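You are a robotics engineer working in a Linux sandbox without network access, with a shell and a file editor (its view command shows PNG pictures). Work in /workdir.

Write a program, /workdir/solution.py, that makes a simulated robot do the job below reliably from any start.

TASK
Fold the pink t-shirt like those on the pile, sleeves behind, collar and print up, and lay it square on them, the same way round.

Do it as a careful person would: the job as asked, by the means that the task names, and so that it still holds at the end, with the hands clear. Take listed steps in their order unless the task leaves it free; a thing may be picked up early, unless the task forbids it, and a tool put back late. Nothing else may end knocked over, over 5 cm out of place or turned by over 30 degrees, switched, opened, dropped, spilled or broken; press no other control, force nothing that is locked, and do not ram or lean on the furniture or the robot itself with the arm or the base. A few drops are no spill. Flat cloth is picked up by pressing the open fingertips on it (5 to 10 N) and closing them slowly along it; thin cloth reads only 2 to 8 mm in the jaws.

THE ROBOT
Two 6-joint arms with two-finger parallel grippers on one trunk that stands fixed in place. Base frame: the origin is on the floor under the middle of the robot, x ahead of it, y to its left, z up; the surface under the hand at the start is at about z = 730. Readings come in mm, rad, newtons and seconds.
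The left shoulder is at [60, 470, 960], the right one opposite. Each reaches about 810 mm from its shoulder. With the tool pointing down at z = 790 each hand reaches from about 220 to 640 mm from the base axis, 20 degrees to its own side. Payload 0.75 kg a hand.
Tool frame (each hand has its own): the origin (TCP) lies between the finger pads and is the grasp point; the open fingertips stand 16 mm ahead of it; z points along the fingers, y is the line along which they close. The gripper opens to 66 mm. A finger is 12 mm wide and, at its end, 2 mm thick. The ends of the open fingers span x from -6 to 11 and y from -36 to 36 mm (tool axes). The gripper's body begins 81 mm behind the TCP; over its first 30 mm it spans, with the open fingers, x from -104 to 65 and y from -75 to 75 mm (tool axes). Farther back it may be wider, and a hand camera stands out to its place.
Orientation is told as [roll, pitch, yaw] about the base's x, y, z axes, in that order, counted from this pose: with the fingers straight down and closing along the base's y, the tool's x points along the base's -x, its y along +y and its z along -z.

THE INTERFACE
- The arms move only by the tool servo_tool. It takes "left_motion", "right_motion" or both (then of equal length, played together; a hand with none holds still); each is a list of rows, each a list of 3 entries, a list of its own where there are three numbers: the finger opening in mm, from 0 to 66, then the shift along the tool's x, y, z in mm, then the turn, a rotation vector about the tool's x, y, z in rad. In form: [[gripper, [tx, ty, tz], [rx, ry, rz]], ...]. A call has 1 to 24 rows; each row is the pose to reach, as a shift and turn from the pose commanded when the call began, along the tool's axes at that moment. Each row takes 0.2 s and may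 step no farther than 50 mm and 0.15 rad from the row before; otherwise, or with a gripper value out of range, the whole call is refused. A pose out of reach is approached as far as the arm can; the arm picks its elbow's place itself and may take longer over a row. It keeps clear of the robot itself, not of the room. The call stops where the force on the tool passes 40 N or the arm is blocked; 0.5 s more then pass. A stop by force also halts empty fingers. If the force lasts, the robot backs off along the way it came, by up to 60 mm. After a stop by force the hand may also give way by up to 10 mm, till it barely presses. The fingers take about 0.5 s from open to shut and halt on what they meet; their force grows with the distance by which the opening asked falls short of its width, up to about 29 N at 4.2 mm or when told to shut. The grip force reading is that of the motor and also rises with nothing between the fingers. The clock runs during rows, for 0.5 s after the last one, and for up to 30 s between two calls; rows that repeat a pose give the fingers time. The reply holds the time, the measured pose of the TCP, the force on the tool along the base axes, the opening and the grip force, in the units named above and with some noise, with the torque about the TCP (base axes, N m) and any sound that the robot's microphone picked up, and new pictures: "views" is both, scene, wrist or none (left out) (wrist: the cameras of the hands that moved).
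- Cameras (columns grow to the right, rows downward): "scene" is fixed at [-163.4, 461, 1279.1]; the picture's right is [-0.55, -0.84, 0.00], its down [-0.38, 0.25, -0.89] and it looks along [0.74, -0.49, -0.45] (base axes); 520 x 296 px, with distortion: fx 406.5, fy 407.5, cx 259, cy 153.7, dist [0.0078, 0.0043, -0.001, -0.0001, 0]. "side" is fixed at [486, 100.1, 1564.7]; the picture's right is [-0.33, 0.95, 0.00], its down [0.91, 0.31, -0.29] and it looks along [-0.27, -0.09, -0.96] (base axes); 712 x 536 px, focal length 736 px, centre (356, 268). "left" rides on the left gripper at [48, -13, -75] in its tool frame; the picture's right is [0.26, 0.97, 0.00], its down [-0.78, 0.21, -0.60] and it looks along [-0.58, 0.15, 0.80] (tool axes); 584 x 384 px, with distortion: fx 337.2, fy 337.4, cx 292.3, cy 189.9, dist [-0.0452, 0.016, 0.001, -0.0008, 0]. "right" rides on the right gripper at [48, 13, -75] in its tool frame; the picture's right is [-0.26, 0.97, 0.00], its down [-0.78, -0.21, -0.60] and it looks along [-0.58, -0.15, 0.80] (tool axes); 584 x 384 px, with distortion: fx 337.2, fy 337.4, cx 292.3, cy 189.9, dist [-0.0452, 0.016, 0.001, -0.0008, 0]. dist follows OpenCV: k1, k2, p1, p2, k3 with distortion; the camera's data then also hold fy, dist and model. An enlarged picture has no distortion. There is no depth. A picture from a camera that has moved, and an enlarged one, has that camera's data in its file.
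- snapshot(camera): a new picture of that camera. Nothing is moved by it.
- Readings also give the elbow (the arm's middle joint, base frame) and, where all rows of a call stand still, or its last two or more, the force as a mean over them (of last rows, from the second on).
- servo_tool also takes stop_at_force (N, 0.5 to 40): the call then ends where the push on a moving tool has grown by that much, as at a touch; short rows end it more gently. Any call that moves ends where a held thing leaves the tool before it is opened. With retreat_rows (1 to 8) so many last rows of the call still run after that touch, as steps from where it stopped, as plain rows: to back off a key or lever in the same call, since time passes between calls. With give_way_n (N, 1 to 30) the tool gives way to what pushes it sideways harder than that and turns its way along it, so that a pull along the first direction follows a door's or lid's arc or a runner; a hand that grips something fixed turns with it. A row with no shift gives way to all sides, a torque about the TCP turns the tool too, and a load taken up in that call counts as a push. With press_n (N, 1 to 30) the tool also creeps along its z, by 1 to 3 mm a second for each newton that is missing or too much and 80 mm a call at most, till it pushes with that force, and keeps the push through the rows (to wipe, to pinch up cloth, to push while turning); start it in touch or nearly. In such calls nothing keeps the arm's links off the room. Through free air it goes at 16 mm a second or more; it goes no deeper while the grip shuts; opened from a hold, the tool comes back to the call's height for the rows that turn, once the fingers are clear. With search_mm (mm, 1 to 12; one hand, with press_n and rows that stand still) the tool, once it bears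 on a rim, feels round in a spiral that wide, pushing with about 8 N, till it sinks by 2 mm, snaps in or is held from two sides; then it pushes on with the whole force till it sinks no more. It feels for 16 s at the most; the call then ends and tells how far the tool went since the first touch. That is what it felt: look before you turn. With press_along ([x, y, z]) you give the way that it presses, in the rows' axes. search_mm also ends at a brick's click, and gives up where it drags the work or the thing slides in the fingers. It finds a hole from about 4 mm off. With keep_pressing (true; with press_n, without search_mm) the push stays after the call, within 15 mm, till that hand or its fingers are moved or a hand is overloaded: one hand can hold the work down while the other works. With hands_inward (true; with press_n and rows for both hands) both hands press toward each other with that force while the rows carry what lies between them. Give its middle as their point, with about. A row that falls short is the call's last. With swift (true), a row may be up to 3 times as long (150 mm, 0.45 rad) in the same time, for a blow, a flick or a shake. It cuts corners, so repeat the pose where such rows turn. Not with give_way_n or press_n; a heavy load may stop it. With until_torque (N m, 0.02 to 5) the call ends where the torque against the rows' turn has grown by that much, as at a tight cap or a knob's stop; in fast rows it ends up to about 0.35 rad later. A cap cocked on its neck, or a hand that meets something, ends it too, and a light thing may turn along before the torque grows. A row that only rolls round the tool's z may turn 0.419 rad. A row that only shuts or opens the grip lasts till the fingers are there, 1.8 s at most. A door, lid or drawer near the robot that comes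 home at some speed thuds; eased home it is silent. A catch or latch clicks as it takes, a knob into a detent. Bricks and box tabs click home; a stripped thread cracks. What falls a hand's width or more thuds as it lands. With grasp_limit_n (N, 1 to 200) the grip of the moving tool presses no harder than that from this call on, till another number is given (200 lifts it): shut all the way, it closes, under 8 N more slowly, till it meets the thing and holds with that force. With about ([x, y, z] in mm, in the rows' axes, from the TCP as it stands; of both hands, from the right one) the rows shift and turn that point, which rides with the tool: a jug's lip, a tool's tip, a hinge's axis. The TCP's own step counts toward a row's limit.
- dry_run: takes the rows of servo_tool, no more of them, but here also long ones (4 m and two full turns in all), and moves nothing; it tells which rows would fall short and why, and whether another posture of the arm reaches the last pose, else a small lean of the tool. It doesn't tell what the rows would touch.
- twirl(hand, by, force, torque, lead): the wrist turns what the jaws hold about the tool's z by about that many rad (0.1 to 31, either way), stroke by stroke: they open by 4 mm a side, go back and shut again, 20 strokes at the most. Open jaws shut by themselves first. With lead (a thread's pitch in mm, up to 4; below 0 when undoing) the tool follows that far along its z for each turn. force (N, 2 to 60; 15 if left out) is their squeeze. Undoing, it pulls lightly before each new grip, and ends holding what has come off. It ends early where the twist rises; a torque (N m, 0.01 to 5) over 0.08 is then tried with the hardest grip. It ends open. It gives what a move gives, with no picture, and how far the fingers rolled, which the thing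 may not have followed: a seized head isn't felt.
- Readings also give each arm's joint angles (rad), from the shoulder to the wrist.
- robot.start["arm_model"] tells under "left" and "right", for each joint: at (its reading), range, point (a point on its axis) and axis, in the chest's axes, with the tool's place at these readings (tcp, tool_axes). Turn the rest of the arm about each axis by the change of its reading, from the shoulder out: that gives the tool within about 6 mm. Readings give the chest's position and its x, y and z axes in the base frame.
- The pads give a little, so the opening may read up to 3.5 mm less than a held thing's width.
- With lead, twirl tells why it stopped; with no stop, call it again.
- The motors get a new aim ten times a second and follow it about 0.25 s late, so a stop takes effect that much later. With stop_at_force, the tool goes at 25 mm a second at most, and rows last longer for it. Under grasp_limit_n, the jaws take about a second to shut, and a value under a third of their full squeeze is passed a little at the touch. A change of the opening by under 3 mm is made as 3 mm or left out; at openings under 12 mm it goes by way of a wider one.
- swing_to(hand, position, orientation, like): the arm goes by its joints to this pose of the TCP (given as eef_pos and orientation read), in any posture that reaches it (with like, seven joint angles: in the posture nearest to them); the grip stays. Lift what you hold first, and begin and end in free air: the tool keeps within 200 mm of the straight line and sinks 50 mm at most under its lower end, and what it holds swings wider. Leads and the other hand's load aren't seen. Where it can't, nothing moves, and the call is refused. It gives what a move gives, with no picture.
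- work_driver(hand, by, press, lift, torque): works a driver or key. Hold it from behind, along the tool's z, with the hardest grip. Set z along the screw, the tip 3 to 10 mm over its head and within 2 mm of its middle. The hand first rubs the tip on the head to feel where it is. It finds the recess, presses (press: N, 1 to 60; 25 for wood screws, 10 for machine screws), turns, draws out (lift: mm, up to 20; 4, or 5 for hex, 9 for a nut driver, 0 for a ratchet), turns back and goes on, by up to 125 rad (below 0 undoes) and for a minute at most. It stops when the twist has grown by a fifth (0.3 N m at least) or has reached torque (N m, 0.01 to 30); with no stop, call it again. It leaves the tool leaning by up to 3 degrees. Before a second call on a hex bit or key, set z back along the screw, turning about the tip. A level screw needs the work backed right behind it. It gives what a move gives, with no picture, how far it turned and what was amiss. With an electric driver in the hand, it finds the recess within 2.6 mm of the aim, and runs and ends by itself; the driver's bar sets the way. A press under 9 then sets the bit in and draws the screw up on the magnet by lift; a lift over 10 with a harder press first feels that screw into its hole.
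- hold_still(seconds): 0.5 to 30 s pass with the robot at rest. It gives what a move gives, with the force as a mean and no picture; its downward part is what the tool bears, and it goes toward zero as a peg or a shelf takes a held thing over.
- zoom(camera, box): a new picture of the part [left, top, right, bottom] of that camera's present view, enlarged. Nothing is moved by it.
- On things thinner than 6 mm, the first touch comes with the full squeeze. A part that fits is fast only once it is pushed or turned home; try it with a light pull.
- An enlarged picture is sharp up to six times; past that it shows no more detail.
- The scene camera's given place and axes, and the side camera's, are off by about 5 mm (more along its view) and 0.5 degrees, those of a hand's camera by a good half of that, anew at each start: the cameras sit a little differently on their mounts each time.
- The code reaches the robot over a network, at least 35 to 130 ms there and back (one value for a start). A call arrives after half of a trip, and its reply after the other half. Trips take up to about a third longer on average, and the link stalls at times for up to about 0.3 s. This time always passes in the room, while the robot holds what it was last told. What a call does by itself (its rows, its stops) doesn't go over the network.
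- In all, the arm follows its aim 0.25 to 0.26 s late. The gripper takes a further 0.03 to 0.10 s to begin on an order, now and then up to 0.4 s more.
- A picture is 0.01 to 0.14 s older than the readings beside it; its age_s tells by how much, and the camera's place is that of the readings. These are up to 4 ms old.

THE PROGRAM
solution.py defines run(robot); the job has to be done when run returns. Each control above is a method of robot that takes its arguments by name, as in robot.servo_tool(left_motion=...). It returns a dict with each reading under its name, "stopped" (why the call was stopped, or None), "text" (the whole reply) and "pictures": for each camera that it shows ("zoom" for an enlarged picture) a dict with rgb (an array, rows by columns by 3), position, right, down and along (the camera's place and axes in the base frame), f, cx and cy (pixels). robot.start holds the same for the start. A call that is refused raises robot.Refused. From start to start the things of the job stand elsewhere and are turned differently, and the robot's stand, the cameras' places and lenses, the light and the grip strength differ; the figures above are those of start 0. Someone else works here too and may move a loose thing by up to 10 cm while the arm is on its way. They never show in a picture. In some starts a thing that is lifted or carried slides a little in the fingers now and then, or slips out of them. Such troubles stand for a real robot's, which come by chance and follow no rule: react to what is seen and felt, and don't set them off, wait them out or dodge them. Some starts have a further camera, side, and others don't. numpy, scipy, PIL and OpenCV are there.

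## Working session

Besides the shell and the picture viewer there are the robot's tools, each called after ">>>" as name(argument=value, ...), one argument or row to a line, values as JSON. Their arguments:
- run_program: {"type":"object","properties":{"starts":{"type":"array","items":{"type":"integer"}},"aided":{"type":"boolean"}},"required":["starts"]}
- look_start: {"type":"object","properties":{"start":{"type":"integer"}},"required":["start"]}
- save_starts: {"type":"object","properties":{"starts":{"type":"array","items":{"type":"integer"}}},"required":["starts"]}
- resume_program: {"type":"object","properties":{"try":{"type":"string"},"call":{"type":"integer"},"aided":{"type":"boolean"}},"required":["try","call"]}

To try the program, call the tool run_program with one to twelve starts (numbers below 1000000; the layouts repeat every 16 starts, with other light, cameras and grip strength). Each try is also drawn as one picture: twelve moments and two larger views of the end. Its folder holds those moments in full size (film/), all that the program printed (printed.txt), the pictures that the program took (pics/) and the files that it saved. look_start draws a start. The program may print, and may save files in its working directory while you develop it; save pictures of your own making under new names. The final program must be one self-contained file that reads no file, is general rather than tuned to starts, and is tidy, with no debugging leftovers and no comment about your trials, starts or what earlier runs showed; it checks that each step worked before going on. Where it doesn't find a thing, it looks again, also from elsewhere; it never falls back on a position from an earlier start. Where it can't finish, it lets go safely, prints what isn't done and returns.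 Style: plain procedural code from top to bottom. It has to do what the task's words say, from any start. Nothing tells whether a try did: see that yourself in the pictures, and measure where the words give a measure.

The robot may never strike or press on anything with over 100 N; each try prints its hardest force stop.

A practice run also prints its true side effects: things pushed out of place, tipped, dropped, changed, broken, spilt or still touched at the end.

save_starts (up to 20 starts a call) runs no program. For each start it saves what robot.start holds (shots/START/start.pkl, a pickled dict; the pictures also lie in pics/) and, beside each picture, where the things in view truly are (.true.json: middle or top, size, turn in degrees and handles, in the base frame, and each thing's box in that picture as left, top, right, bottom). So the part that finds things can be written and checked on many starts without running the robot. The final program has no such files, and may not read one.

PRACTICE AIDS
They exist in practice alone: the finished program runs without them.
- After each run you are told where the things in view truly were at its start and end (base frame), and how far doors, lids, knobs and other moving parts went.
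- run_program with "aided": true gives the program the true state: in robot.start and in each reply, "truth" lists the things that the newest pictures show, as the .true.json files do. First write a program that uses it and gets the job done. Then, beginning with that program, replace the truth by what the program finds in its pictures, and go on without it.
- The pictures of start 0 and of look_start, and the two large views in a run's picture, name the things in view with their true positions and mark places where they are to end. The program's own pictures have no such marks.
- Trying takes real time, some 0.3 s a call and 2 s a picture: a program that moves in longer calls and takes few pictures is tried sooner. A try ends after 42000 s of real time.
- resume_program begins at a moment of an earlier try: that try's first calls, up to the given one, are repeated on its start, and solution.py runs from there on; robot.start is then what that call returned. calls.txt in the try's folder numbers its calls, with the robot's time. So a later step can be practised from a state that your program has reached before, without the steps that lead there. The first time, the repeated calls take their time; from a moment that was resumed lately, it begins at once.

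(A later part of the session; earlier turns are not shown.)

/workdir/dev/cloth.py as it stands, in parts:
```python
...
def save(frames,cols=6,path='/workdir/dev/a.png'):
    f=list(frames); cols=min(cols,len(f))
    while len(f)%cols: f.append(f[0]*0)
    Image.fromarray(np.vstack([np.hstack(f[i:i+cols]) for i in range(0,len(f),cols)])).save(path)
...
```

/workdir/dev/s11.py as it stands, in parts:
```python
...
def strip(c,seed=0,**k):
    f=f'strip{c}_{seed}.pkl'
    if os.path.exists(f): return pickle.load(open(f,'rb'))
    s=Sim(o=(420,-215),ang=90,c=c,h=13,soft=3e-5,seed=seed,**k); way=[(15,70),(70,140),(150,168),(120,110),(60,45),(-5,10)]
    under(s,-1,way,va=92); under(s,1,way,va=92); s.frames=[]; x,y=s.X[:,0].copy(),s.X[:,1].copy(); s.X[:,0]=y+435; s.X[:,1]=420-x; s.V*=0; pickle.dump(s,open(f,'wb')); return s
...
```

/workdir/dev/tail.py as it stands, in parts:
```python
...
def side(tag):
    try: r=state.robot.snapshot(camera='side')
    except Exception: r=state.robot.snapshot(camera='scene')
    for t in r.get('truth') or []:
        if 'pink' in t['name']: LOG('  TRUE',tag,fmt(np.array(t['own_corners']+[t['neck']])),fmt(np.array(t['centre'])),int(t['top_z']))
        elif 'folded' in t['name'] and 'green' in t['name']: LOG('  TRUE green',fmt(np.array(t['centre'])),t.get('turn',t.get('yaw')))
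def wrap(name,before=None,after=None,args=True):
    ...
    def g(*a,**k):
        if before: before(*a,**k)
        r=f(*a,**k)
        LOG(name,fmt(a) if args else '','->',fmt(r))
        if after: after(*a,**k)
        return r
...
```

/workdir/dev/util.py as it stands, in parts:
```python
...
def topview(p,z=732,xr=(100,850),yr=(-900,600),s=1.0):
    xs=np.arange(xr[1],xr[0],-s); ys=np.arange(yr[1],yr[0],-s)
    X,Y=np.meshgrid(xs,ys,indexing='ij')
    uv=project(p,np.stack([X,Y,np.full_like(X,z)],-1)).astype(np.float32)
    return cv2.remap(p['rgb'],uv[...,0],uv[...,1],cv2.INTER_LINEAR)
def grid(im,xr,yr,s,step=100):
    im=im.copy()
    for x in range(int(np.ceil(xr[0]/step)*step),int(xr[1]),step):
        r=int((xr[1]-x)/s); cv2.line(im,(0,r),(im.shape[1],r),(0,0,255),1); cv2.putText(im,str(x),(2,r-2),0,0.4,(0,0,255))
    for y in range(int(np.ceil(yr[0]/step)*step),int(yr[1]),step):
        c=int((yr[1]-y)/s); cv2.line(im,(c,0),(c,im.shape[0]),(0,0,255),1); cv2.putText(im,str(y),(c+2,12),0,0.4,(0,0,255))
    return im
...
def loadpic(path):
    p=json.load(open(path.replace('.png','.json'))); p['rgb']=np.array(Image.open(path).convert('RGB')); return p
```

View /workdir/dev/a.png

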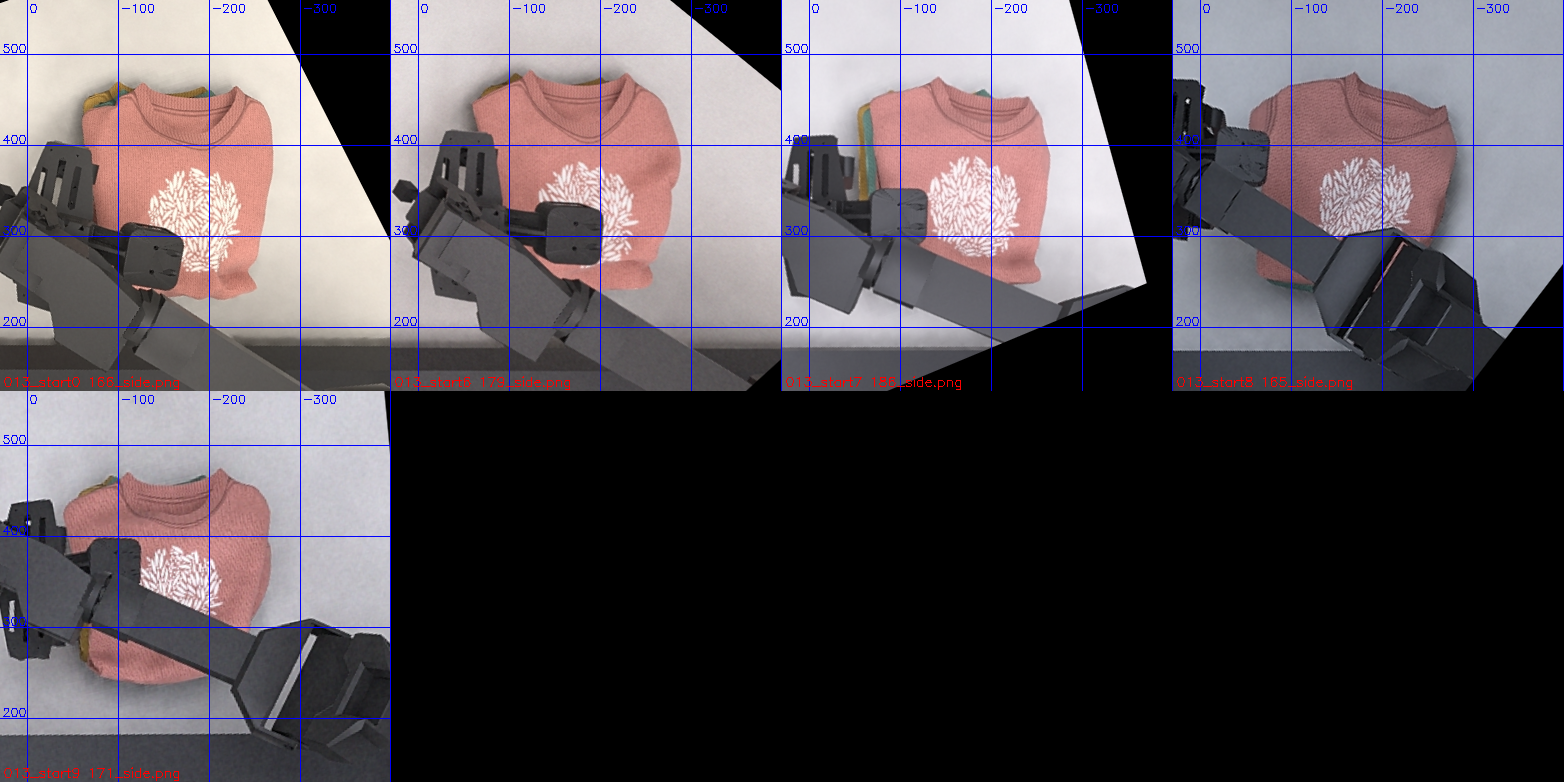

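View /workdir/runs/013_start4/film.png

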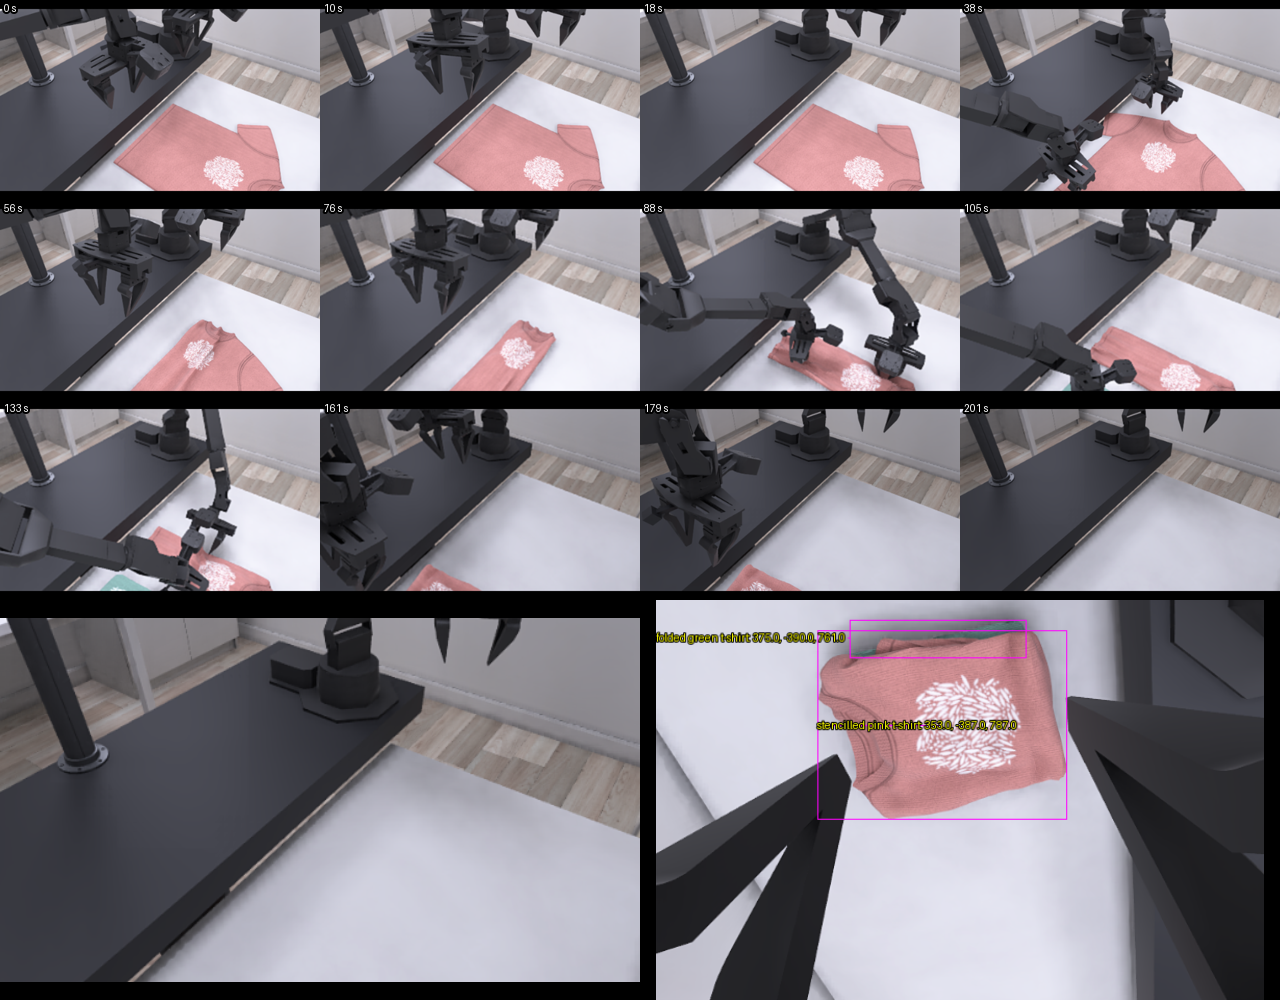

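```bash
cd /workdir/dev; cat > st.py <<'EOF'
# st.py RUN stage[:nth] cols scale [starts]  -> side-camera top views at a logged stage, with the pile's true box
import sys,glob,re,json,numpy as np,cv2
from util import *
run,stage,cols,s=sys.argv[1],sys.argv[2],int(sys.argv[3]),float(sys.argv[4]); only=sys.argv[5:]
stage,*nth=stage.split(':'); nth=int(nth[0]) if nth else 0
ims=[]
for d in sorted(glob.glob(f'/workdir/runs/{run}_*'),key=lambda d:int(d.split('start')[1])):
    st=d.split('start')[1]
    if only and st not in only: continue
    L=open(d+'/log.txt').read().split('\n'); fs=[f for f in sorted(glob.glob(d+'/pics/*_side.png')) if '/000_' not in f]
    T=[i for i,l in enumerate(L) if ' TRUE ' in l and 'green' not in l]
    ks=[k for k,i in enumerate(T) if L[i].split()[2]==stage]
    if len(ks)<=(nth if nth>=0 else -nth-1) or len(fs)<=ks[nth]: continue
    k=ks[nth]; i=T[k]; w=L[i].split(); C=np.array(json.loads(w[3])); c=np.array(json.loads(w[4]),float); g=None
    if 'TRUE green' in L[i+1]: v=L[i+1].split(); g=np.array(json.loads(v[3])[:2],float),float(v[4])+90
    onp=c[2]>765
    if onp and g: c=np.r_[g[0],0]
    R=165 if onp else 290
    xr,yr=(c[0]-R,c[0]+R),(c[1]-R,c[1]+R); sc=2*R/s; im=np.ascontiguousarray(topview(loadpic(fs[k]),782 if onp else 738,xr,yr,sc)[:int(s),:int(s)])
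    px=lambda P:np.int32(np.round(np.c_[(yr[1]-P[:,1])/sc,(xr[1]-P[:,0])/sc]))
    if onp and g:
        a=np.radians(g[1]); E=np.array([[np.cos(a),np.sin(a)],[-np.sin(a),np.cos(a)]])
        for m,col in((0,(0,0,255)),(25,(255,0,0)),(-25,(255,0,0))): cv2.polylines(im,[px(g[0]+np.array([[1,1],[1,-1],[-1,-1],[-1,1]])*[114.5+m,94.5+m]@E)],True,col,1)
    else: im=grid(im,xr,yr,sc)
    for p in px(C): cv2.circle(im,tuple(map(int,p)),3,(0,120,0),1)
    cv2.putText(im,st+' '+open(d+'/printed.txt').readline().strip().replace("'",'')[2:50],(3,im.shape[0]-5),0,.42,(200,0,0)); ims.append(im)
while len(ims)%cols: ims.append(ims[0]*0)
Image.fromarray(np.vstack([np.hstack(ims[i:i+cols]) for i in range(0,len(ims),cols)])).save('/workdir/dev/a.png')
EOF
rm -f a.png; python st.py 013 lay_on_pile 5 300; for d in ../runs/013_*; do echo $d $(grep -B0 -A0 "pinch (" $d/log.txt | wc -l); grep " P l\| P r" -A1 $d/log.txt | grep "\. 3  " | awk '{print $1,$4,$5}' | sed 's/F\[[^]]*\]//g; s/\[[^]]*\]//g' | tr '\n' ';'; echo; done
```

```text
../runs/013_start0 5
22.8 lw24.1/0 rw23.8/0;36.0 lw3.6/25 rw3.3/29;56.4 lw3.3/30 rw3.6/26;77.6 lw24.4/0 rw24.1/0;93.0 lw66.0/0 rw66.0/0;112.0 lw4.6/28 rw5.3/27;
../runs/013_start1 5
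25.1 lw23.5/0 rw23.5/0;38.5 lw3.5/27 rw3.8/7;63.8 lw3.5/10 rw4.0/9;84.4 lw6.2/12 rw6.2/11;112.3 lw24.2/0 rw23.5/0;
../runs/013_start12 5
30.6 lw24.1/0 rw23.8/0;44.6 lw3.6/33 rw2.9/33;66.1 lw3.2/33 rw3.2/33;90.3 lw24.1/0 rw24.1/0;108.8 lw65.9/0 rw65.9/0;122.4 lw4.0/33 rw4.3/33;138.8 lw5.4/30 rw6.1/27;
../runs/013_start14 9
25.9 lw24.3/0 rw24.1/0;40.0 lw3.6/33 rw2.0/32;48.6 lw3.6/31 rw3.9/32;68.9 lw3.0/32 rw3.2/32;93.4 lw3.4/32 rw3.9/32;113.4 lw3.9/32 rw3.2/32;134.4 lw23.8/0 rw23.1/0;151.8 lw66.0/0 rw66.0/0;165.5 lw0.0/25 rw2.1/32;175.8 lw3.8/32 rw3.5/32;186.5 lw4.2/31 rw2.9/24;
../runs/013_start2 5
24.6 lw24.2/0 rw23.5/0;37.6 lw3.4/31 rw2.1/31;46.1 lw3.4/31 rw3.0/32;66.2 lw2.9/32 rw3.0/31;88.3 lw24.0/0 rw23.0/0;106.8 lw65.8/0 rw65.9/0;125.9 lw6.2/25 rw6.1/28;
../runs/013_start3 5
21.9 lw24.1/0 rw24.1/0;35.1 lw3.5/25 rw2.6/33;55.0 lw3.2/24 rw3.2/33;77.1 lw24.1/0 rw24.1/0;88.8 lw24.1/0 rw24.1/0;106.0 lw66.1/0 rw66.1/0;120.4 lw4.6/27 rw4.9/32;
../runs/013_start4 5
31.4 lw23.8/0 rw24.5/0;45.5 lw3.7/32 rw3.2/31;66.4 lw3.8/31 rw3.1/32;89.5 lw24.0/0 rw22.8/0;106.8 lw65.8/0 rw66.0/0;127.5 lw4.3/26 rw6.0/26;142.6 lw5.4/25 rw6.0/26;
../runs/013_start5 0
26.3 lw24.4/0 rw24.4/0;
../runs/013_start6 5
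22.8 lw24.3/0 rw23.9/0;35.8 lw3.4/29 rw3.4/29;55.5 lw3.4/29 rw3.0/29;77.0 lw22.8/0 rw23.6/0;93.3 lw65.7/0 rw66.1/0;108.3 lw0.0/16 rw4.6/29;119.1 lw3.0/30 rw4.6/29;128.9 lw2.3/29 rw4.6/29;
../runs/013_start7 5
23.0 lw23.8/0 rw24.5/0;35.8 lw3.2/33 rw3.2/33;55.8 lw3.5/33 rw3.2/29;77.7 lw24.0/0 rw24.0/0;89.7 lw24.0/0 rw24.0/0;105.5 lw65.5/0 rw65.8/0;119.5 lw5.8/27 rw3.8/30;128.7 lw5.8/27 rw6.5/27;
../runs/013_start8 5
25.4 lw24.2/0 rw24.4/0;37.7 lw24.4/0 rw24.4/0;51.2 lw3.0/33 rw3.2/33;73.1 lw3.5/33 rw2.5/33;96.3 lw23.9/0 rw24.2/0;117.4 lw65.8/0 rw65.8/0;128.5 lw65.8/0 rw65.8/0;144.6 lw5.3/28 rw4.6/31;
../runs/013_start9 5
26.1 lw23.8/0 rw24.1/0;40.0 lw3.4/34 rw3.4/33;61.1 lw3.3/33 rw3.3/34;88.8 lw24.0/0 rw24.1/0;101.3 lw23.7/0 rw23.6/0;119.7 lw65.5/0 rw66.0/0;136.4 lw4.0/33 rw5.5/27;145.6 lw5.7/29 rw5.5/28;
```

View /workdir/dev/a.png

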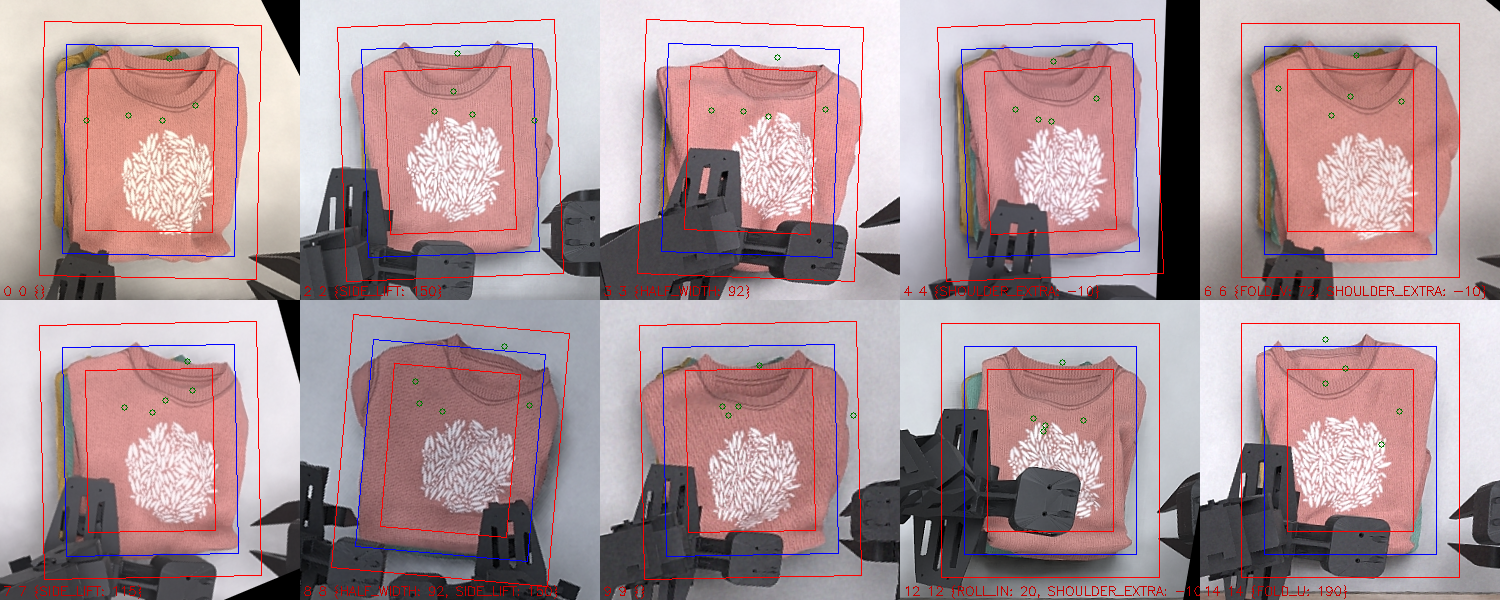

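```bash
cd /workdir/dev; cp a.png c.png; python st.py 013 fold_side:1 4 390; mv a.png b.png; python st.py 013 slide_shirt:1 4 390; mv a.png d.png; mv c.png a.png
```

```text
(no output)
```

View /workdir/dev/b.png

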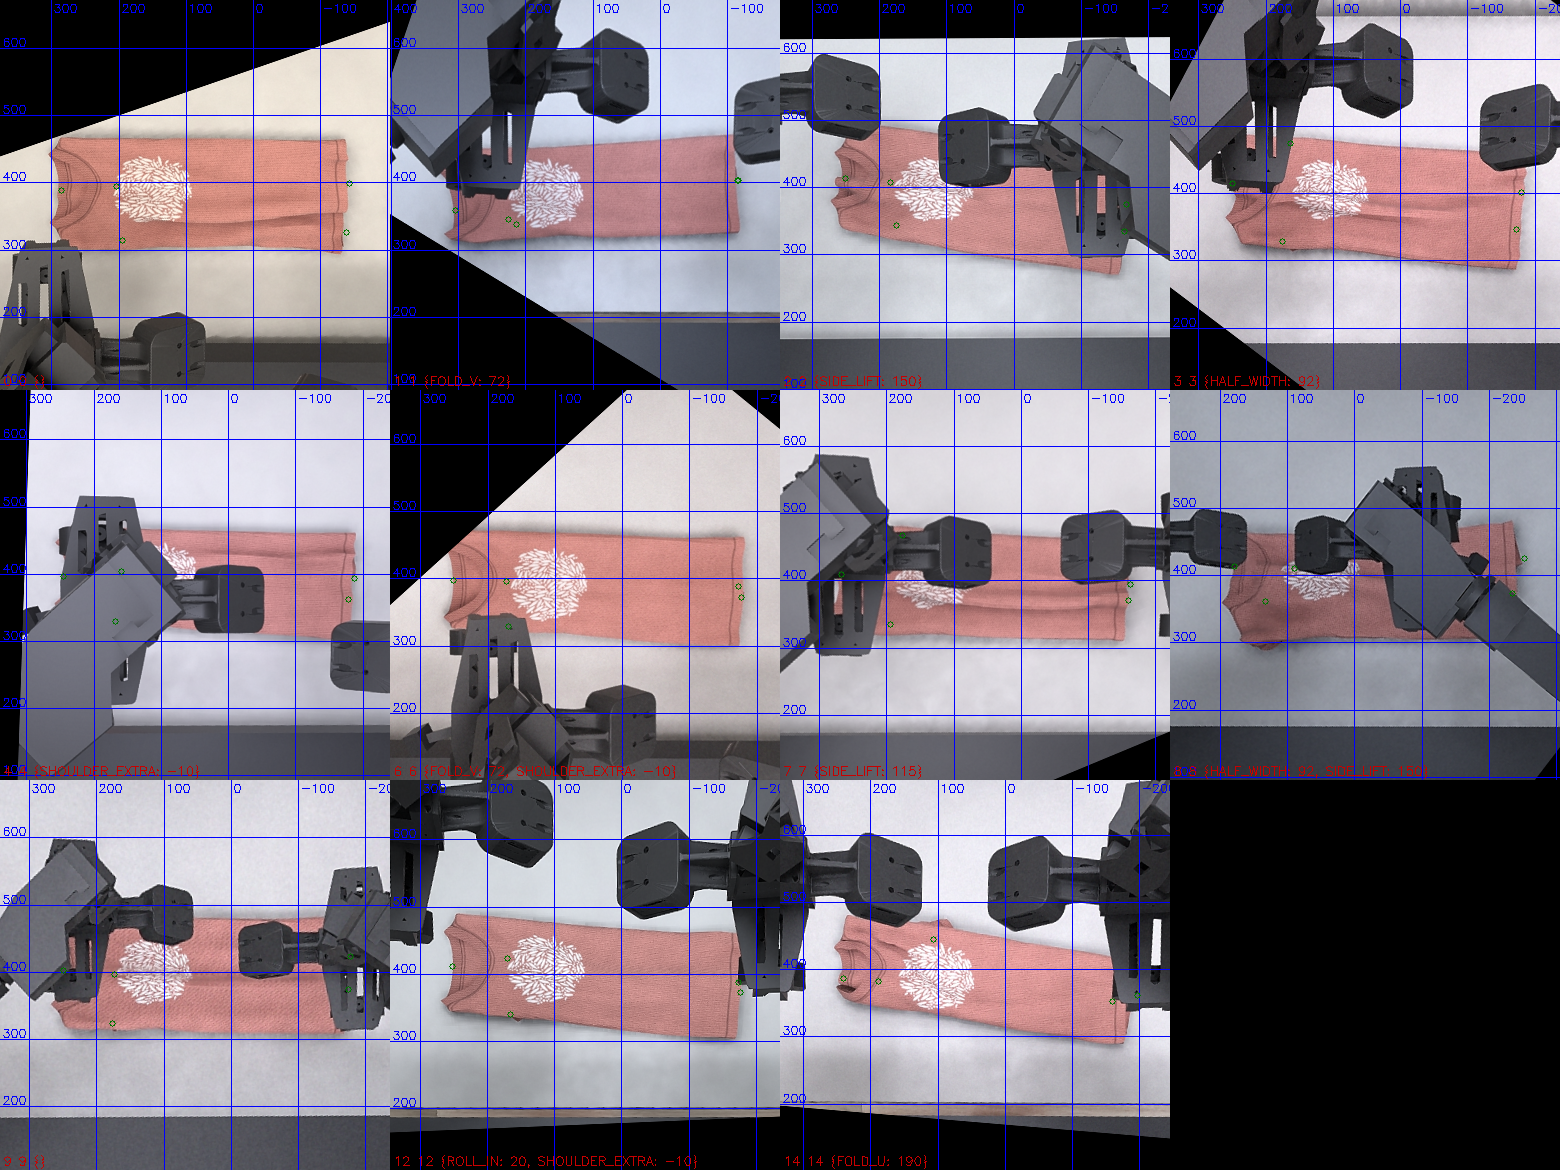

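View /workdir/dev/d.png

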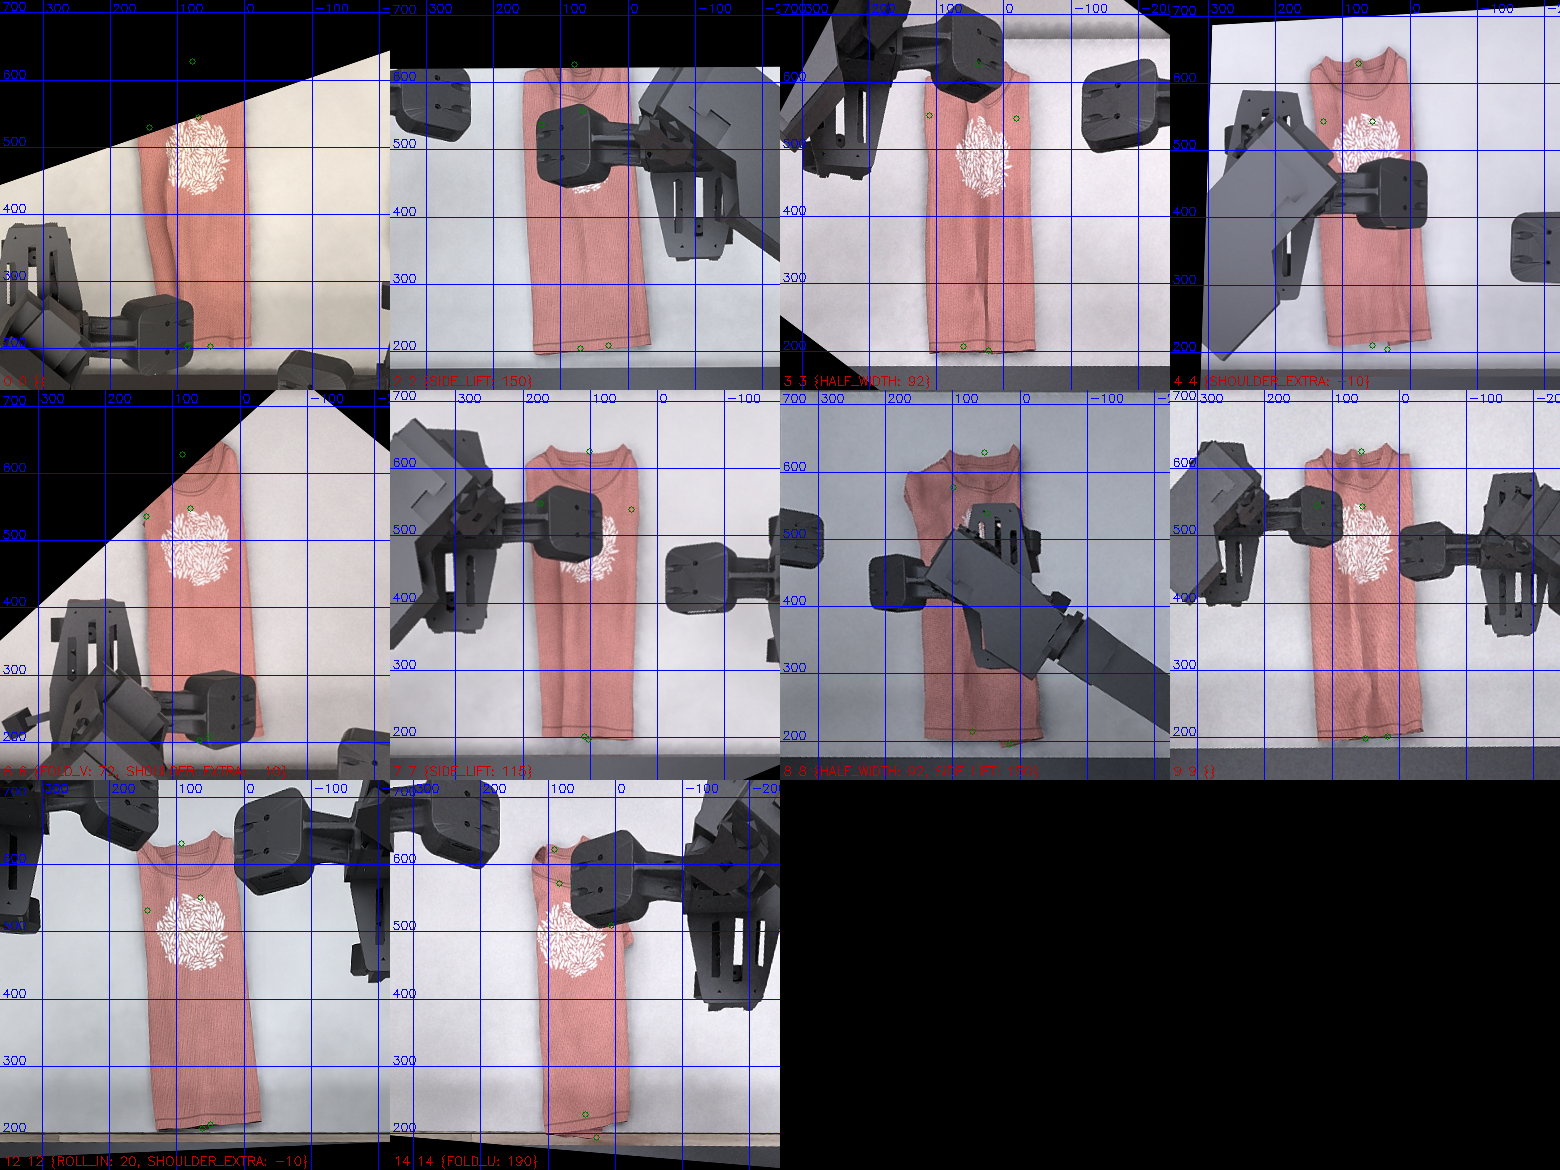

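```bash
cd /workdir/runs; for s in 0 3 7 6 12; do echo == $s; awk '/TRUE slide_shirt/{n++} n==1' 013_start$s/log.txt | grep -v "search\|agreement\|green\|refine" | sed 's/F\[[^]]*\]//g' | sed -n '1p;7,11p;15,16p' | cut -c1-150; done; grep -h " T " 010_start{2,3,4,5,6,8}/printed.txt | head -24
```

```text
== 0
 25.6   TRUE slide_shirt [[219,-131,732],[552,-141,732],[647,201,732],[144,215,730],[398,296,732]] [392,94,732] 738
 36.0     . 3  l[324,263,757]w3.6/25 r[317,-123,755]w3.3/29
 36.0 pinch ({l[310,263],r[300,-115]},44,2.50,2,[22,-1]) -> None
 38.3     . 8  l[455,261,871]w3.6/24 r[446,-120,873]w3.3/29
 40.5     . 8  l[335,267,739]w3.6/24 r[322,-118,740]w3.3/29
 42.1     . 2  l[334,267,739]w23.8/0 r[322,-119,740]w24.1/0
 46.0 fold_side (S(395,88,88,300,300,-50,2),left) -> S(380,84,90,73,300,-50,8)
 46.0   TRUE fold_side [[329,-136,732],[545,-144,732],[636,202,732],[315,197,731],[392,289,742]] [415,88,736] 759
== 3
 24.6   TRUE slide_shirt [[221,-161,732],[550,-184,732],[662,144,732],[160,175,732],[416,247,732]] [403,50,732] 741
 35.1     . 3  l[331,224,756]w3.5/25 r[306,-166,757]w2.6/33
 35.1 pinch ({l[315,221],r[290,-156]},44,2.50,2,[22,-1]) -> None
 37.4     . 8  l[462,215,871]w3.5/25 r[436,-167,874]w2.6/33
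 39.9     . 8  l[338,224,738]w3.5/25 r[314,-158,742]w2.6/33
 41.0     . 2  l[338,224,738]w24.4/0 r[313,-159,742]w23.5/0
 44.8 fold_side (S(398,42,86,300,300,-50,2),left) -> S(387,50,86,73,300,-50,8)
 44.8   TRUE fold_side [[348,-171,732],[545,-187,732],[657,149,732],[329,177,731],[412,254,734]] [429,52,736] 757
== 7
 25.5   TRUE slide_shirt [[216,-148,732],[545,-172,732],[655,166,732],[155,196,732],[407,265,732]] [397,67,732] 739
 35.8     . 3  l[331,240,758]w3.2/33 r[305,-144,762]w3.2/33
 35.8 pinch ({l[317,237],r[292,-140]},44,2.50,2,[22,-1]) -> None
 38.0     . 8  l[462,229,852]w3.2/33 r[437,-153,852]w3.2/34
 40.6     . 8  l[341,238,739]w3.2/33 r[320,-144,742]w3.2/33
 41.8     . 2  l[340,238,740]w24.2/0 r[317,-144,742]w24.2/0
 45.6 fold_side (S(395,58,86,300,300,-50,2),left) -> S(382,59,87,66,300,-50,8)
 45.6   TRUE fold_side [[370,-162,732],[536,-175,732],[650,163,732],[335,195,731],[411,268,745]] [426,65,736] 754
== 6
 25.5   TRUE slide_shirt [[226,-167,732],[554,-179,732],[652,157,732],[150,174,731],[402,252,732]] [397,54,732] 738
 35.8     . 3  l[338,227,753]w3.4/29 r[313,-161,753]w3.4/29
 35.8 pinch ({l[324,222],r[298,-155]},44,2.50,2,[22,-1]) -> None
 38.0     . 8  l[470,219,872]w3.4/28 r[444,-164,873]w3.4/30
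 40.3     . 8  l[347,225,739]w3.4/29 r[320,-159,739]w3.4/29
 41.4     . 2  l[346,225,739]w24.3/0 r[319,-160,739]w23.6/0
 45.1 fold_side (S(396,46,88,300,300,-50,2),left) -> S(385,54,86,67,300,-50,8)
 45.1   TRUE fold_side [[368,-177,732],[548,-178,732],[645,164,732],[323,173,731],[404,258,737]] [427,56,735] 754
== 12
 33.5   TRUE slide_shirt [[222,-160,732],[553,-185,732],[661,152,732],[187,180,693],[414,254,732]] [403,55,732] 737
 44.6     . 3  l[349,228,757]w3.6/33 r[314,-161,755]w2.9/33
 44.6 pinch ({l[333,224],r[298,-152]},44,2.50,2,[22,-1]) -> None
 47.0     . 8  l[478,217,873]w3.6/33 r[443,-166,872]w2.9/33
 49.2     . 8  l[357,226,739]w3.6/33 r[321,-156,739]w2.9/34
 50.9     . 2  l[357,227,739]w23.8/0 r[320,-157,739]w23.8/0
 54.9 fold_side (S(401,46,86,300,300,-50,2),left) -> S(390,50,85,66,300,-50,8)
 54.9   TRUE fold_side [[363,-173,732],[544,-184,732],[653,154,732],[331,170,731],[415,256,741]] [431,54,735] 756
  T [[258,-207,732],[585,-215,732],[684,109,731],[183,141,732],[439,214,732]] 739 1.0
  T [[339,-221,732],[568,-223,732],[652,124,732],[431,124,731],[399,208,732]] 751 0.82
  T [[341,-220,732],[456,-222,731],[387,125,735],[439,119,731],[403,205,732]] 759 0.57
  T [[452,60,734],[512,-50,753],[453,-33,738],[463,-8,740],[509,0,732]] 771 0.31
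  T [[351,-425,737],[415,-480,784],[378,-501,787],[380,-475,767],[424,-455,781]] 809 0.3
  T [[232,-204,732],[562,-219,732],[667,105,732],[164,141,732],[422,212,732]] 738 1.0
  T [[346,-218,733],[545,-226,732],[646,118,732],[420,122,731],[395,208,732]] 752 0.79
  T [[343,-217,732],[436,-221,731],[379,127,736],[432,114,731],[402,209,735]] 758 0.56
  T [[513,-22,744],[467,-121,741],[474,-64,739],[477,-41,746],[525,-63,732]] 775 0.31
  T [[342,-273,747],[392,-360,742],[363,-324,758],[354,-316,746],[382,-288,732]] 806 0.26
  T [[236,-210,732],[567,-210,732],[654,119,732],[151,133,731],[405,214,732]] 738 1.0
  T [[345,-219,732],[545,-219,732],[629,128,732],[404,129,731],[383,209,741]] 757 0.74
  T [[345,-216,732],[431,-215,731],[384,130,737],[412,121,731],[405,205,732]] 769 0.52
  T [[454,55,735],[497,-100,734],[473,-49,738],[473,-23,736],[534,-54,732]] 777 0.32
  T [[223,-237,735],[350,-304,735],[307,-290,754],[295,-271,731],[355,-267,732]] 813 0.29
  T [[276,-221,732],[605,-216,732],[721,32,732],[229,139,733],[493,171,732]] 762 0.96
  T [[274,-210,732],[606,-213,732],[697,119,732],[193,129,732],[446,212,732]] 738 1.0
  T [[352,-219,732],[569,-222,733],[654,126,732],[425,131,731],[400,209,732]] 757 0.81
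  T [[354,-218,732],[453,-215,732],[400,133,736],[427,129,731],[421,205,732]] 756 0.59
  T [[230,-211,732],[554,-224,732],[660,76,732],[162,143,732],[423,199,732]] 753 1.0
  T [[346,-220,732],[546,-232,732],[651,102,732],[417,120,731],[404,203,732]] 753 0.78
  T [[344,-218,732],[431,-228,731],[409,121,739],[424,114,731],[417,196,732]] 761 0.55
  T [[493,37,736],[481,-124,741],[470,-48,744],[488,-23,736],[528,-44,732]] 770 0.31
  T [[312,-432,736],[396,-506,759],[347,-497,762],[357,-473,738],[395,-456,740]] 809 0.28
```

```bash
cd /workdir/runs; f(){ grep -v "search\|TRUE green\|File\|\^\^\|Traceback\|^    [a-z]" $1/log.txt | sed 's/F\[[^]]*\]//g; s/((),/(/; s/,-50,/,/g' | awk -v a=$2 -v b=$3 '$1>=a && $1<=b' | cut -c1-170; }; echo == 1; f 013_start1 95 134 | grep -v "refine" | head -32; echo == 5; f 013_start5 12 30;  echo == 14; f 013_start14 50 122 | grep "refine\|TRUE\|agree"
```

```text
== 1
 95.2     . 2  l[423,287,745]w24.2/0 r[435,-94,748]w24.2/0
 96.7     . 4  l[421,290,805]w24.2/0 r[430,-98,803]w24.2/0
 96.7 let_go ({l1,r-1}) -> None
 99.2     . 9  l[313,253,1051]w65.5/0 r[281,-63,1057]w66.0/0
 99.2 agreement (pink,S(367,103,92,54,86,8)) -> (1.00,0.00)
 99.2 fold_side (S(383,108,90,69,300,8),right) -> S(367,103,92,54,86,8)
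 99.2   TRUE fold_side [[404,-114,732],[404,-116,738],[346,227,737],[339,215,731],[360,306,732]] [382,112,739] 761
103.3     . 14  l[345,221,814]w24.2/0 r[396,-36,813]w24.5/0
103.3 agreement (pink,S(367,103,92,54,86,8),15) -> (0.95,0.00)
104.9     . 3  l[337,227,764]w24.2/0 r[401,-36,768]w24.5/0
105.9     . 2  l[336,226,748]w24.0/0 r[398,-41,749]w24.5/0
107.2     . 3 P l[335,226,742]w24.0/0 r[399,-41,741]w24.5/0
111.1     . 15 P l[549,114,743]w24.0/0 r[285,48,734]w23.5/0
112.3     . 3  l[540,115,789]w24.2/0 r[278,42,780]w23.5/0
115.0     . 10  l[367,216,1054]w65.8/0 r[336,-91,1059]w66.0/0
115.0 agreement (pink,S(434,108,3,26,116,8)) -> (0.93,0.03)
118.4     . 10  l[589,114,814]w24.5/0 r[298,98,812]w23.8/0
118.4 agreement (pink,S(434,108,3,26,116,8),15) -> (0.50,0.14)
121.4     . 10  l[385,249,1040]w65.8/0 r[320,-65,1045]w66.0/0
121.4 agreement (pink,S(434,112,3,21,121,8)) -> (0.88,0.04)
124.8     . 10  l[588,119,813]w24.0/0 r[300,98,814]w24.5/0
124.8 agreement (pink,S(434,112,3,21,121,8),15) -> (0.52,0.15)
127.9     . 9  l[387,236,1040]w65.5/0 r[350,-75,1050]w66.0/0
127.9 agreement (pink,S(433,113,3,20,122,8)) -> (0.92,0.04)
131.0     . 9  l[587,127,812]w24.0/0 r[297,95,811]w23.8/0
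131.0 agreement (pink,S(433,113,3,20,122,8),15) -> (0.57,0.13)
133.9     . 9  l[386,236,1041]w66.0/0 r[349,-72,1047]w65.5/0
133.9 agreement (pink,S(434,113,3,20,122,8)) -> (0.92,0.04)
133.9 errors [2,0,1,0,0,0,0,4,-1,1,0,0,-1,0,2] [0,1,-1,0,0,0,1,-3,1,-1,0,0,4,0,0] [-1,-1,-4,0,0,0]
== 5
 12.6     . 12  l[396,91,1073]w66.1/0 r[469,-641,1047]w66.1/0
 12.6 refine (green,S(400,-585,21,89,89,225,34),()) -> S(400,-580,19,89,89,225,34)
 12.6 agreement (green,S(400,-580,19,89,89,225,34)) -> (1.00,0.00)
 12.6 find_pile () -> S(400,-580,19,89,89,225,34)
 12.6   TRUE find_pile [[298,116,732],[240,-212,732],[567,-356,733],[653,141,733],[697,-123,732]] [497,-88,732] 739
 17.2     . 15  l[482,17,801]w24.4/0 r[357,-210,797]w24.4/0
 17.2 agreement (pink,S(491,-84,-10,300,300,2),15) -> (0.67,0.02)
 18.8     . 2  l[486,14,764]w24.4/0 r[353,-198,758]w24.4/0
 19.8     . 2  l[483,17,740]w24.4/0 r[352,-196,743]w24.4/0
 21.0     . 3 P l[484,16,738]w24.4/0 r[353,-196,737]w24.4/0
 25.0     . 16 P l[314,-18,738]w24.1/0 r[537,-106,733]w24.4/0
 26.3     . 3  l[307,-14,787]w24.4/0 r[531,-109,783]w24.4/0
== 14
 58.1 refine (pink,S(395,40,84,87,300,8),(left)) -> S(395,42,82,77,300,8)
 58.1 agreement (pink,S(395,42,82,77,300,8)) -> (1.00,0.00)
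 58.1   TRUE fold_side [[330,-176,732],[540,-193,732],[657,140,732],[405,132,731],[427,250,747]] [432,47,736] 760
 61.3 agreement (pink,S(395,42,82,77,300,8),15) -> (0.86,0.02)
 83.0 refine (pink,S(395,35,82,77,87,8),(left,right)) -> S(376,37,82,58,107,8)
 83.0 agreement (pink,S(376,37,82,58,107,8)) -> (1.00,0.00)
 85.7 agreement (pink,S(376,37,82,58,107,8),15) -> (0.77,0.02)
103.0 refine (pink,S(385,40,82,58,87,8),(left,right)) -> S(359,40,81,21,108,8)
103.0 agreement (pink,S(359,40,81,21,108,8)) -> (1.00,0.01)
105.7 agreement (pink,S(359,40,81,21,108,8),15) -> (0.88,0.00)
```

```bash
cd /workdir/runs; f(){ grep -v "search\|File\|\^\^\|Traceback\|^    [a-z]" $1/log.txt | sed 's/l\[[^]]*\]w[^ ]* //; s/((),/(/; s/,89,89,225,47//g' | awk -v a=$2 -v b=$3 '$1>=a && $1<=b' | cut -c1-150; }; echo == 3; f 013_start3 135 175 | grep -v "TRUE push\|TRUE lay" | head -40; for s in 2 12 14; do echo == $s; grep "push_pile (\|either\|TRUE green" 013_start$s/log.txt | grep -v search| tail -19 | sed 's/((),/(/; s/,89,89,225,47//g; s/either,//' | cut -c1-100 | awk '{$1="";printf "%s;",$0} /TRUE/{print ""}'; done
```

```text
== 3
136.1     . 4  r[256,-242,856]w24.4/0F[1,2,-2]
136.1 let_go ({l1,r-1}) -> None
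136.1 lay_on_pile (S(424,97,1,29,131,-50,8),S(248,-162,-3,89,89,225,34)) -> None
136.1   TRUE green [362,-172,761] -92.0
138.2     . 7  r[309,-290,1051]w66.1/0F[-4,-4,-3]
138.2 refine (pink,S(245,-170,3,89,89,225,52),(left,right,start)) -> S(247,-171,-7,106,91,214,52)
138.2 agreement (pink,S(247,-171,-7,106,91,214,52)) -> (0.99,0.10)
141.4     . 11  r[310,-290,1052]w66.1/0F[-3,-2,-2]
144.6     . 13  r[319,-164,934]w66.1/0F[-4,-5,-1]
147.6     . 12  r[326,-44,819]w66.1/0F[-5,-10,0]
147.6 agreement (either,S(248,-162,-3),15) -> (0.75,0.69)
147.6 push_pile (S(248,-162,-3),either,[439,-439],-20.17) -> S(248,-162,-3)
147.6   TRUE green [362,-172,761] -92.0
151.0     . 13  r[316,-137,934]w66.1/0F[5,8,1]
154.0     . 12  r[312,-231,1053]w66.1/0F[3,4,1]
154.0 refine (either,S(250,-165,3),()) -> S(251,-155,-14)
154.0 agreement (either,S(251,-155,-14)) -> (1.00,0.24)
156.2     . 7  r[270,-210,1105]w66.1/0F[-3,-6,-4]
156.2 refine (either,S(460,-170,177),()) -> S(462,-165,180)
156.2 agreement (either,S(462,-165,180)) -> (0.99,0.19)
160.9     . 18  r[493,-117,820]w66.1/0F[5,4,1]
160.9 agreement (either,S(462,-165,180),15) -> (0.60,0.08)
162.3     . 3  r[491,-122,758]w66.1/0F[-9,-7,2]
163.2     . 2  r[495,-119,742]w66.1/0F[1,1,0]
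164.2     . 2  r[474,-130,736]w66.1/0F[12,5,0]
167.9     . 19  r[258,-246,751]w65.0/0F[15,7,7] None ['right hand out of reach, approached as far as the arm can: row 16 (row 16: joint 6 at its end (
168.7     . 4  r[258,-246,751]w65.0/0F[16,6,7] None ["right hand out of reach, approached as far as the arm can: row 1 (row 1: the arm would meet the 
169.5     . 4  r[258,-246,751]w65.0/0F[16,6,6] None ["right hand out of reach, approached as far as the arm can: row 1 (row 1: the arm would meet the 
170.2     . 3  r[258,-246,751]w65.0/0F[16,7,7] None ["right hand out of reach, approached as far as the arm can: row 1 (row 1: the arm would meet the 
171.0     . 2  r[258,-246,751]w65.0/0F[16,7,7] None ["right hand out of reach, approached as far as the arm can: row 1 (row 1: the arm would meet the 
171.0 errors [-2,2,0,0,0,0,0,0,-1,0,0,0,0,2,-2] [1,-1,0,0,0,0,1,3,0,0,0,-1,0,1,0] [-1,-2,-1,0,0,0]
== 2
 TRUE green [442,-526,761] -60.0;
 refine (S(345,-580,27),()) -> S(342,-584,31); agreement (S(342,-584,31)) -> (0.98,0.20); agreement (S(342,-584,31),15) -> (0.44,0.00); push_pile (S(342,-584,31),[422,-543],30.05) -> S(341,-590,30); TRUE green [442,-526,761] -60.0;
 refine (S(350,-580,27),()) -> S(342,-577,21); agreement (S(342,-577,21)) -> (0.99,0.17); agreement (S(342,-577,21),15) -> (0.41,0.01); push_pile (S(342,-577,21),[422,-543],30.05) -> S(337,-574,22); TRUE green [442,-526,761] -60.0;
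 refine (S(350,-580,28),()) -> S(345,-576,20); agreement (S(345,-576,20)) -> (1.00,0.16); agreement (S(345,-576,20),15) -> (0.47,0.02); push_pile (S(345,-576,20),[422,-543],30.05) -> S(339,-573,22); TRUE green [442,-526,761] -60.0;
 refine (S(350,-580,28),()) -> S(346,-576,20); agreement (S(346,-576,20)) -> (1.00,0.18); + 5), "either", home);== 12
 TRUE green [359,-157,761] -90.0;
 refine (S(245,-145,-7),()) -> S(240,-152,-4); agreement (S(240,-152,-4)) -> (1.00,0.03); agreement (S(240,-152,-4),15) -> (0.27,0.12); push_pile (S(240,-152,-4),[544,-389],-26.14) -> S(240,-152,-4); TRUE green [359,-157,761] -90.0;
 refine (S(245,-145,-7),()) -> S(242,-152,-4); agreement (S(242,-152,-4)) -> (0.98,0.03); agreement (S(242,-152,-4),15) -> (0.28,0.13); push_pile (S(242,-152,-4),[544,-389],-26.14) -> S(242,-152,-4); TRUE green [359,-157,761] -90.0;
 refine (S(245,-145,-7),()) -> S(241,-152,-4); agreement (S(241,-152,-4)) -> (1.00,0.03); agreement (S(241,-152,-4),15) -> (0.30,0.09); push_pile (S(241,-152,-4),[544,-389],-26.14) -> S(276,-258,-26); TRUE green [361,-310,761] -113.0;
 refine (S(260,-260,-26),()) -> S(264,-257,-29); agreement (S(264,-257,-29)) -> (1.00,0.03); + 5), "either", home);== 14
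 TRUE green [337,-444,761] -100.0;
 refine (S(240,-425,-10),()) -> S(241,-424,-12); agreement (S(241,-424,-12)) -> (0.99,0.14); agreement (S(241,-424,-12),15) -> (0.57,0.39); push_pile (S(241,-424,-12),[384,-452],-9.76) -> S(241,-424,-12); TRUE green [337,-444,761] -100.0;
 refine (S(235,-425,-9),()) -> S(240,-424,-11); agreement (S(240,-424,-11)) -> (0.99,0.11); agreement (S(240,-424,-11),15) -> (0.67,0.34); push_pile (S(240,-424,-11),[384,-452],-9.76) -> S(240,-424,-11); TRUE green [337,-444,761] -100.0;
 refine (S(235,-425,-8),()) -> S(240,-424,-11); agreement (S(240,-424,-11)) -> (0.98,0.11); agreement (S(240,-424,-11),15) -> (0.65,0.36); push_pile (S(240,-424,-11),[384,-452],-9.76) -> S(240,-424,-11); TRUE green [337,-444,761] -100.0;
 refine (S(235,-425,-8),()) -> S(241,-424,-11); agreement (S(241,-424,-11)) -> (0.99,0.11); + 5), "either", home);
```

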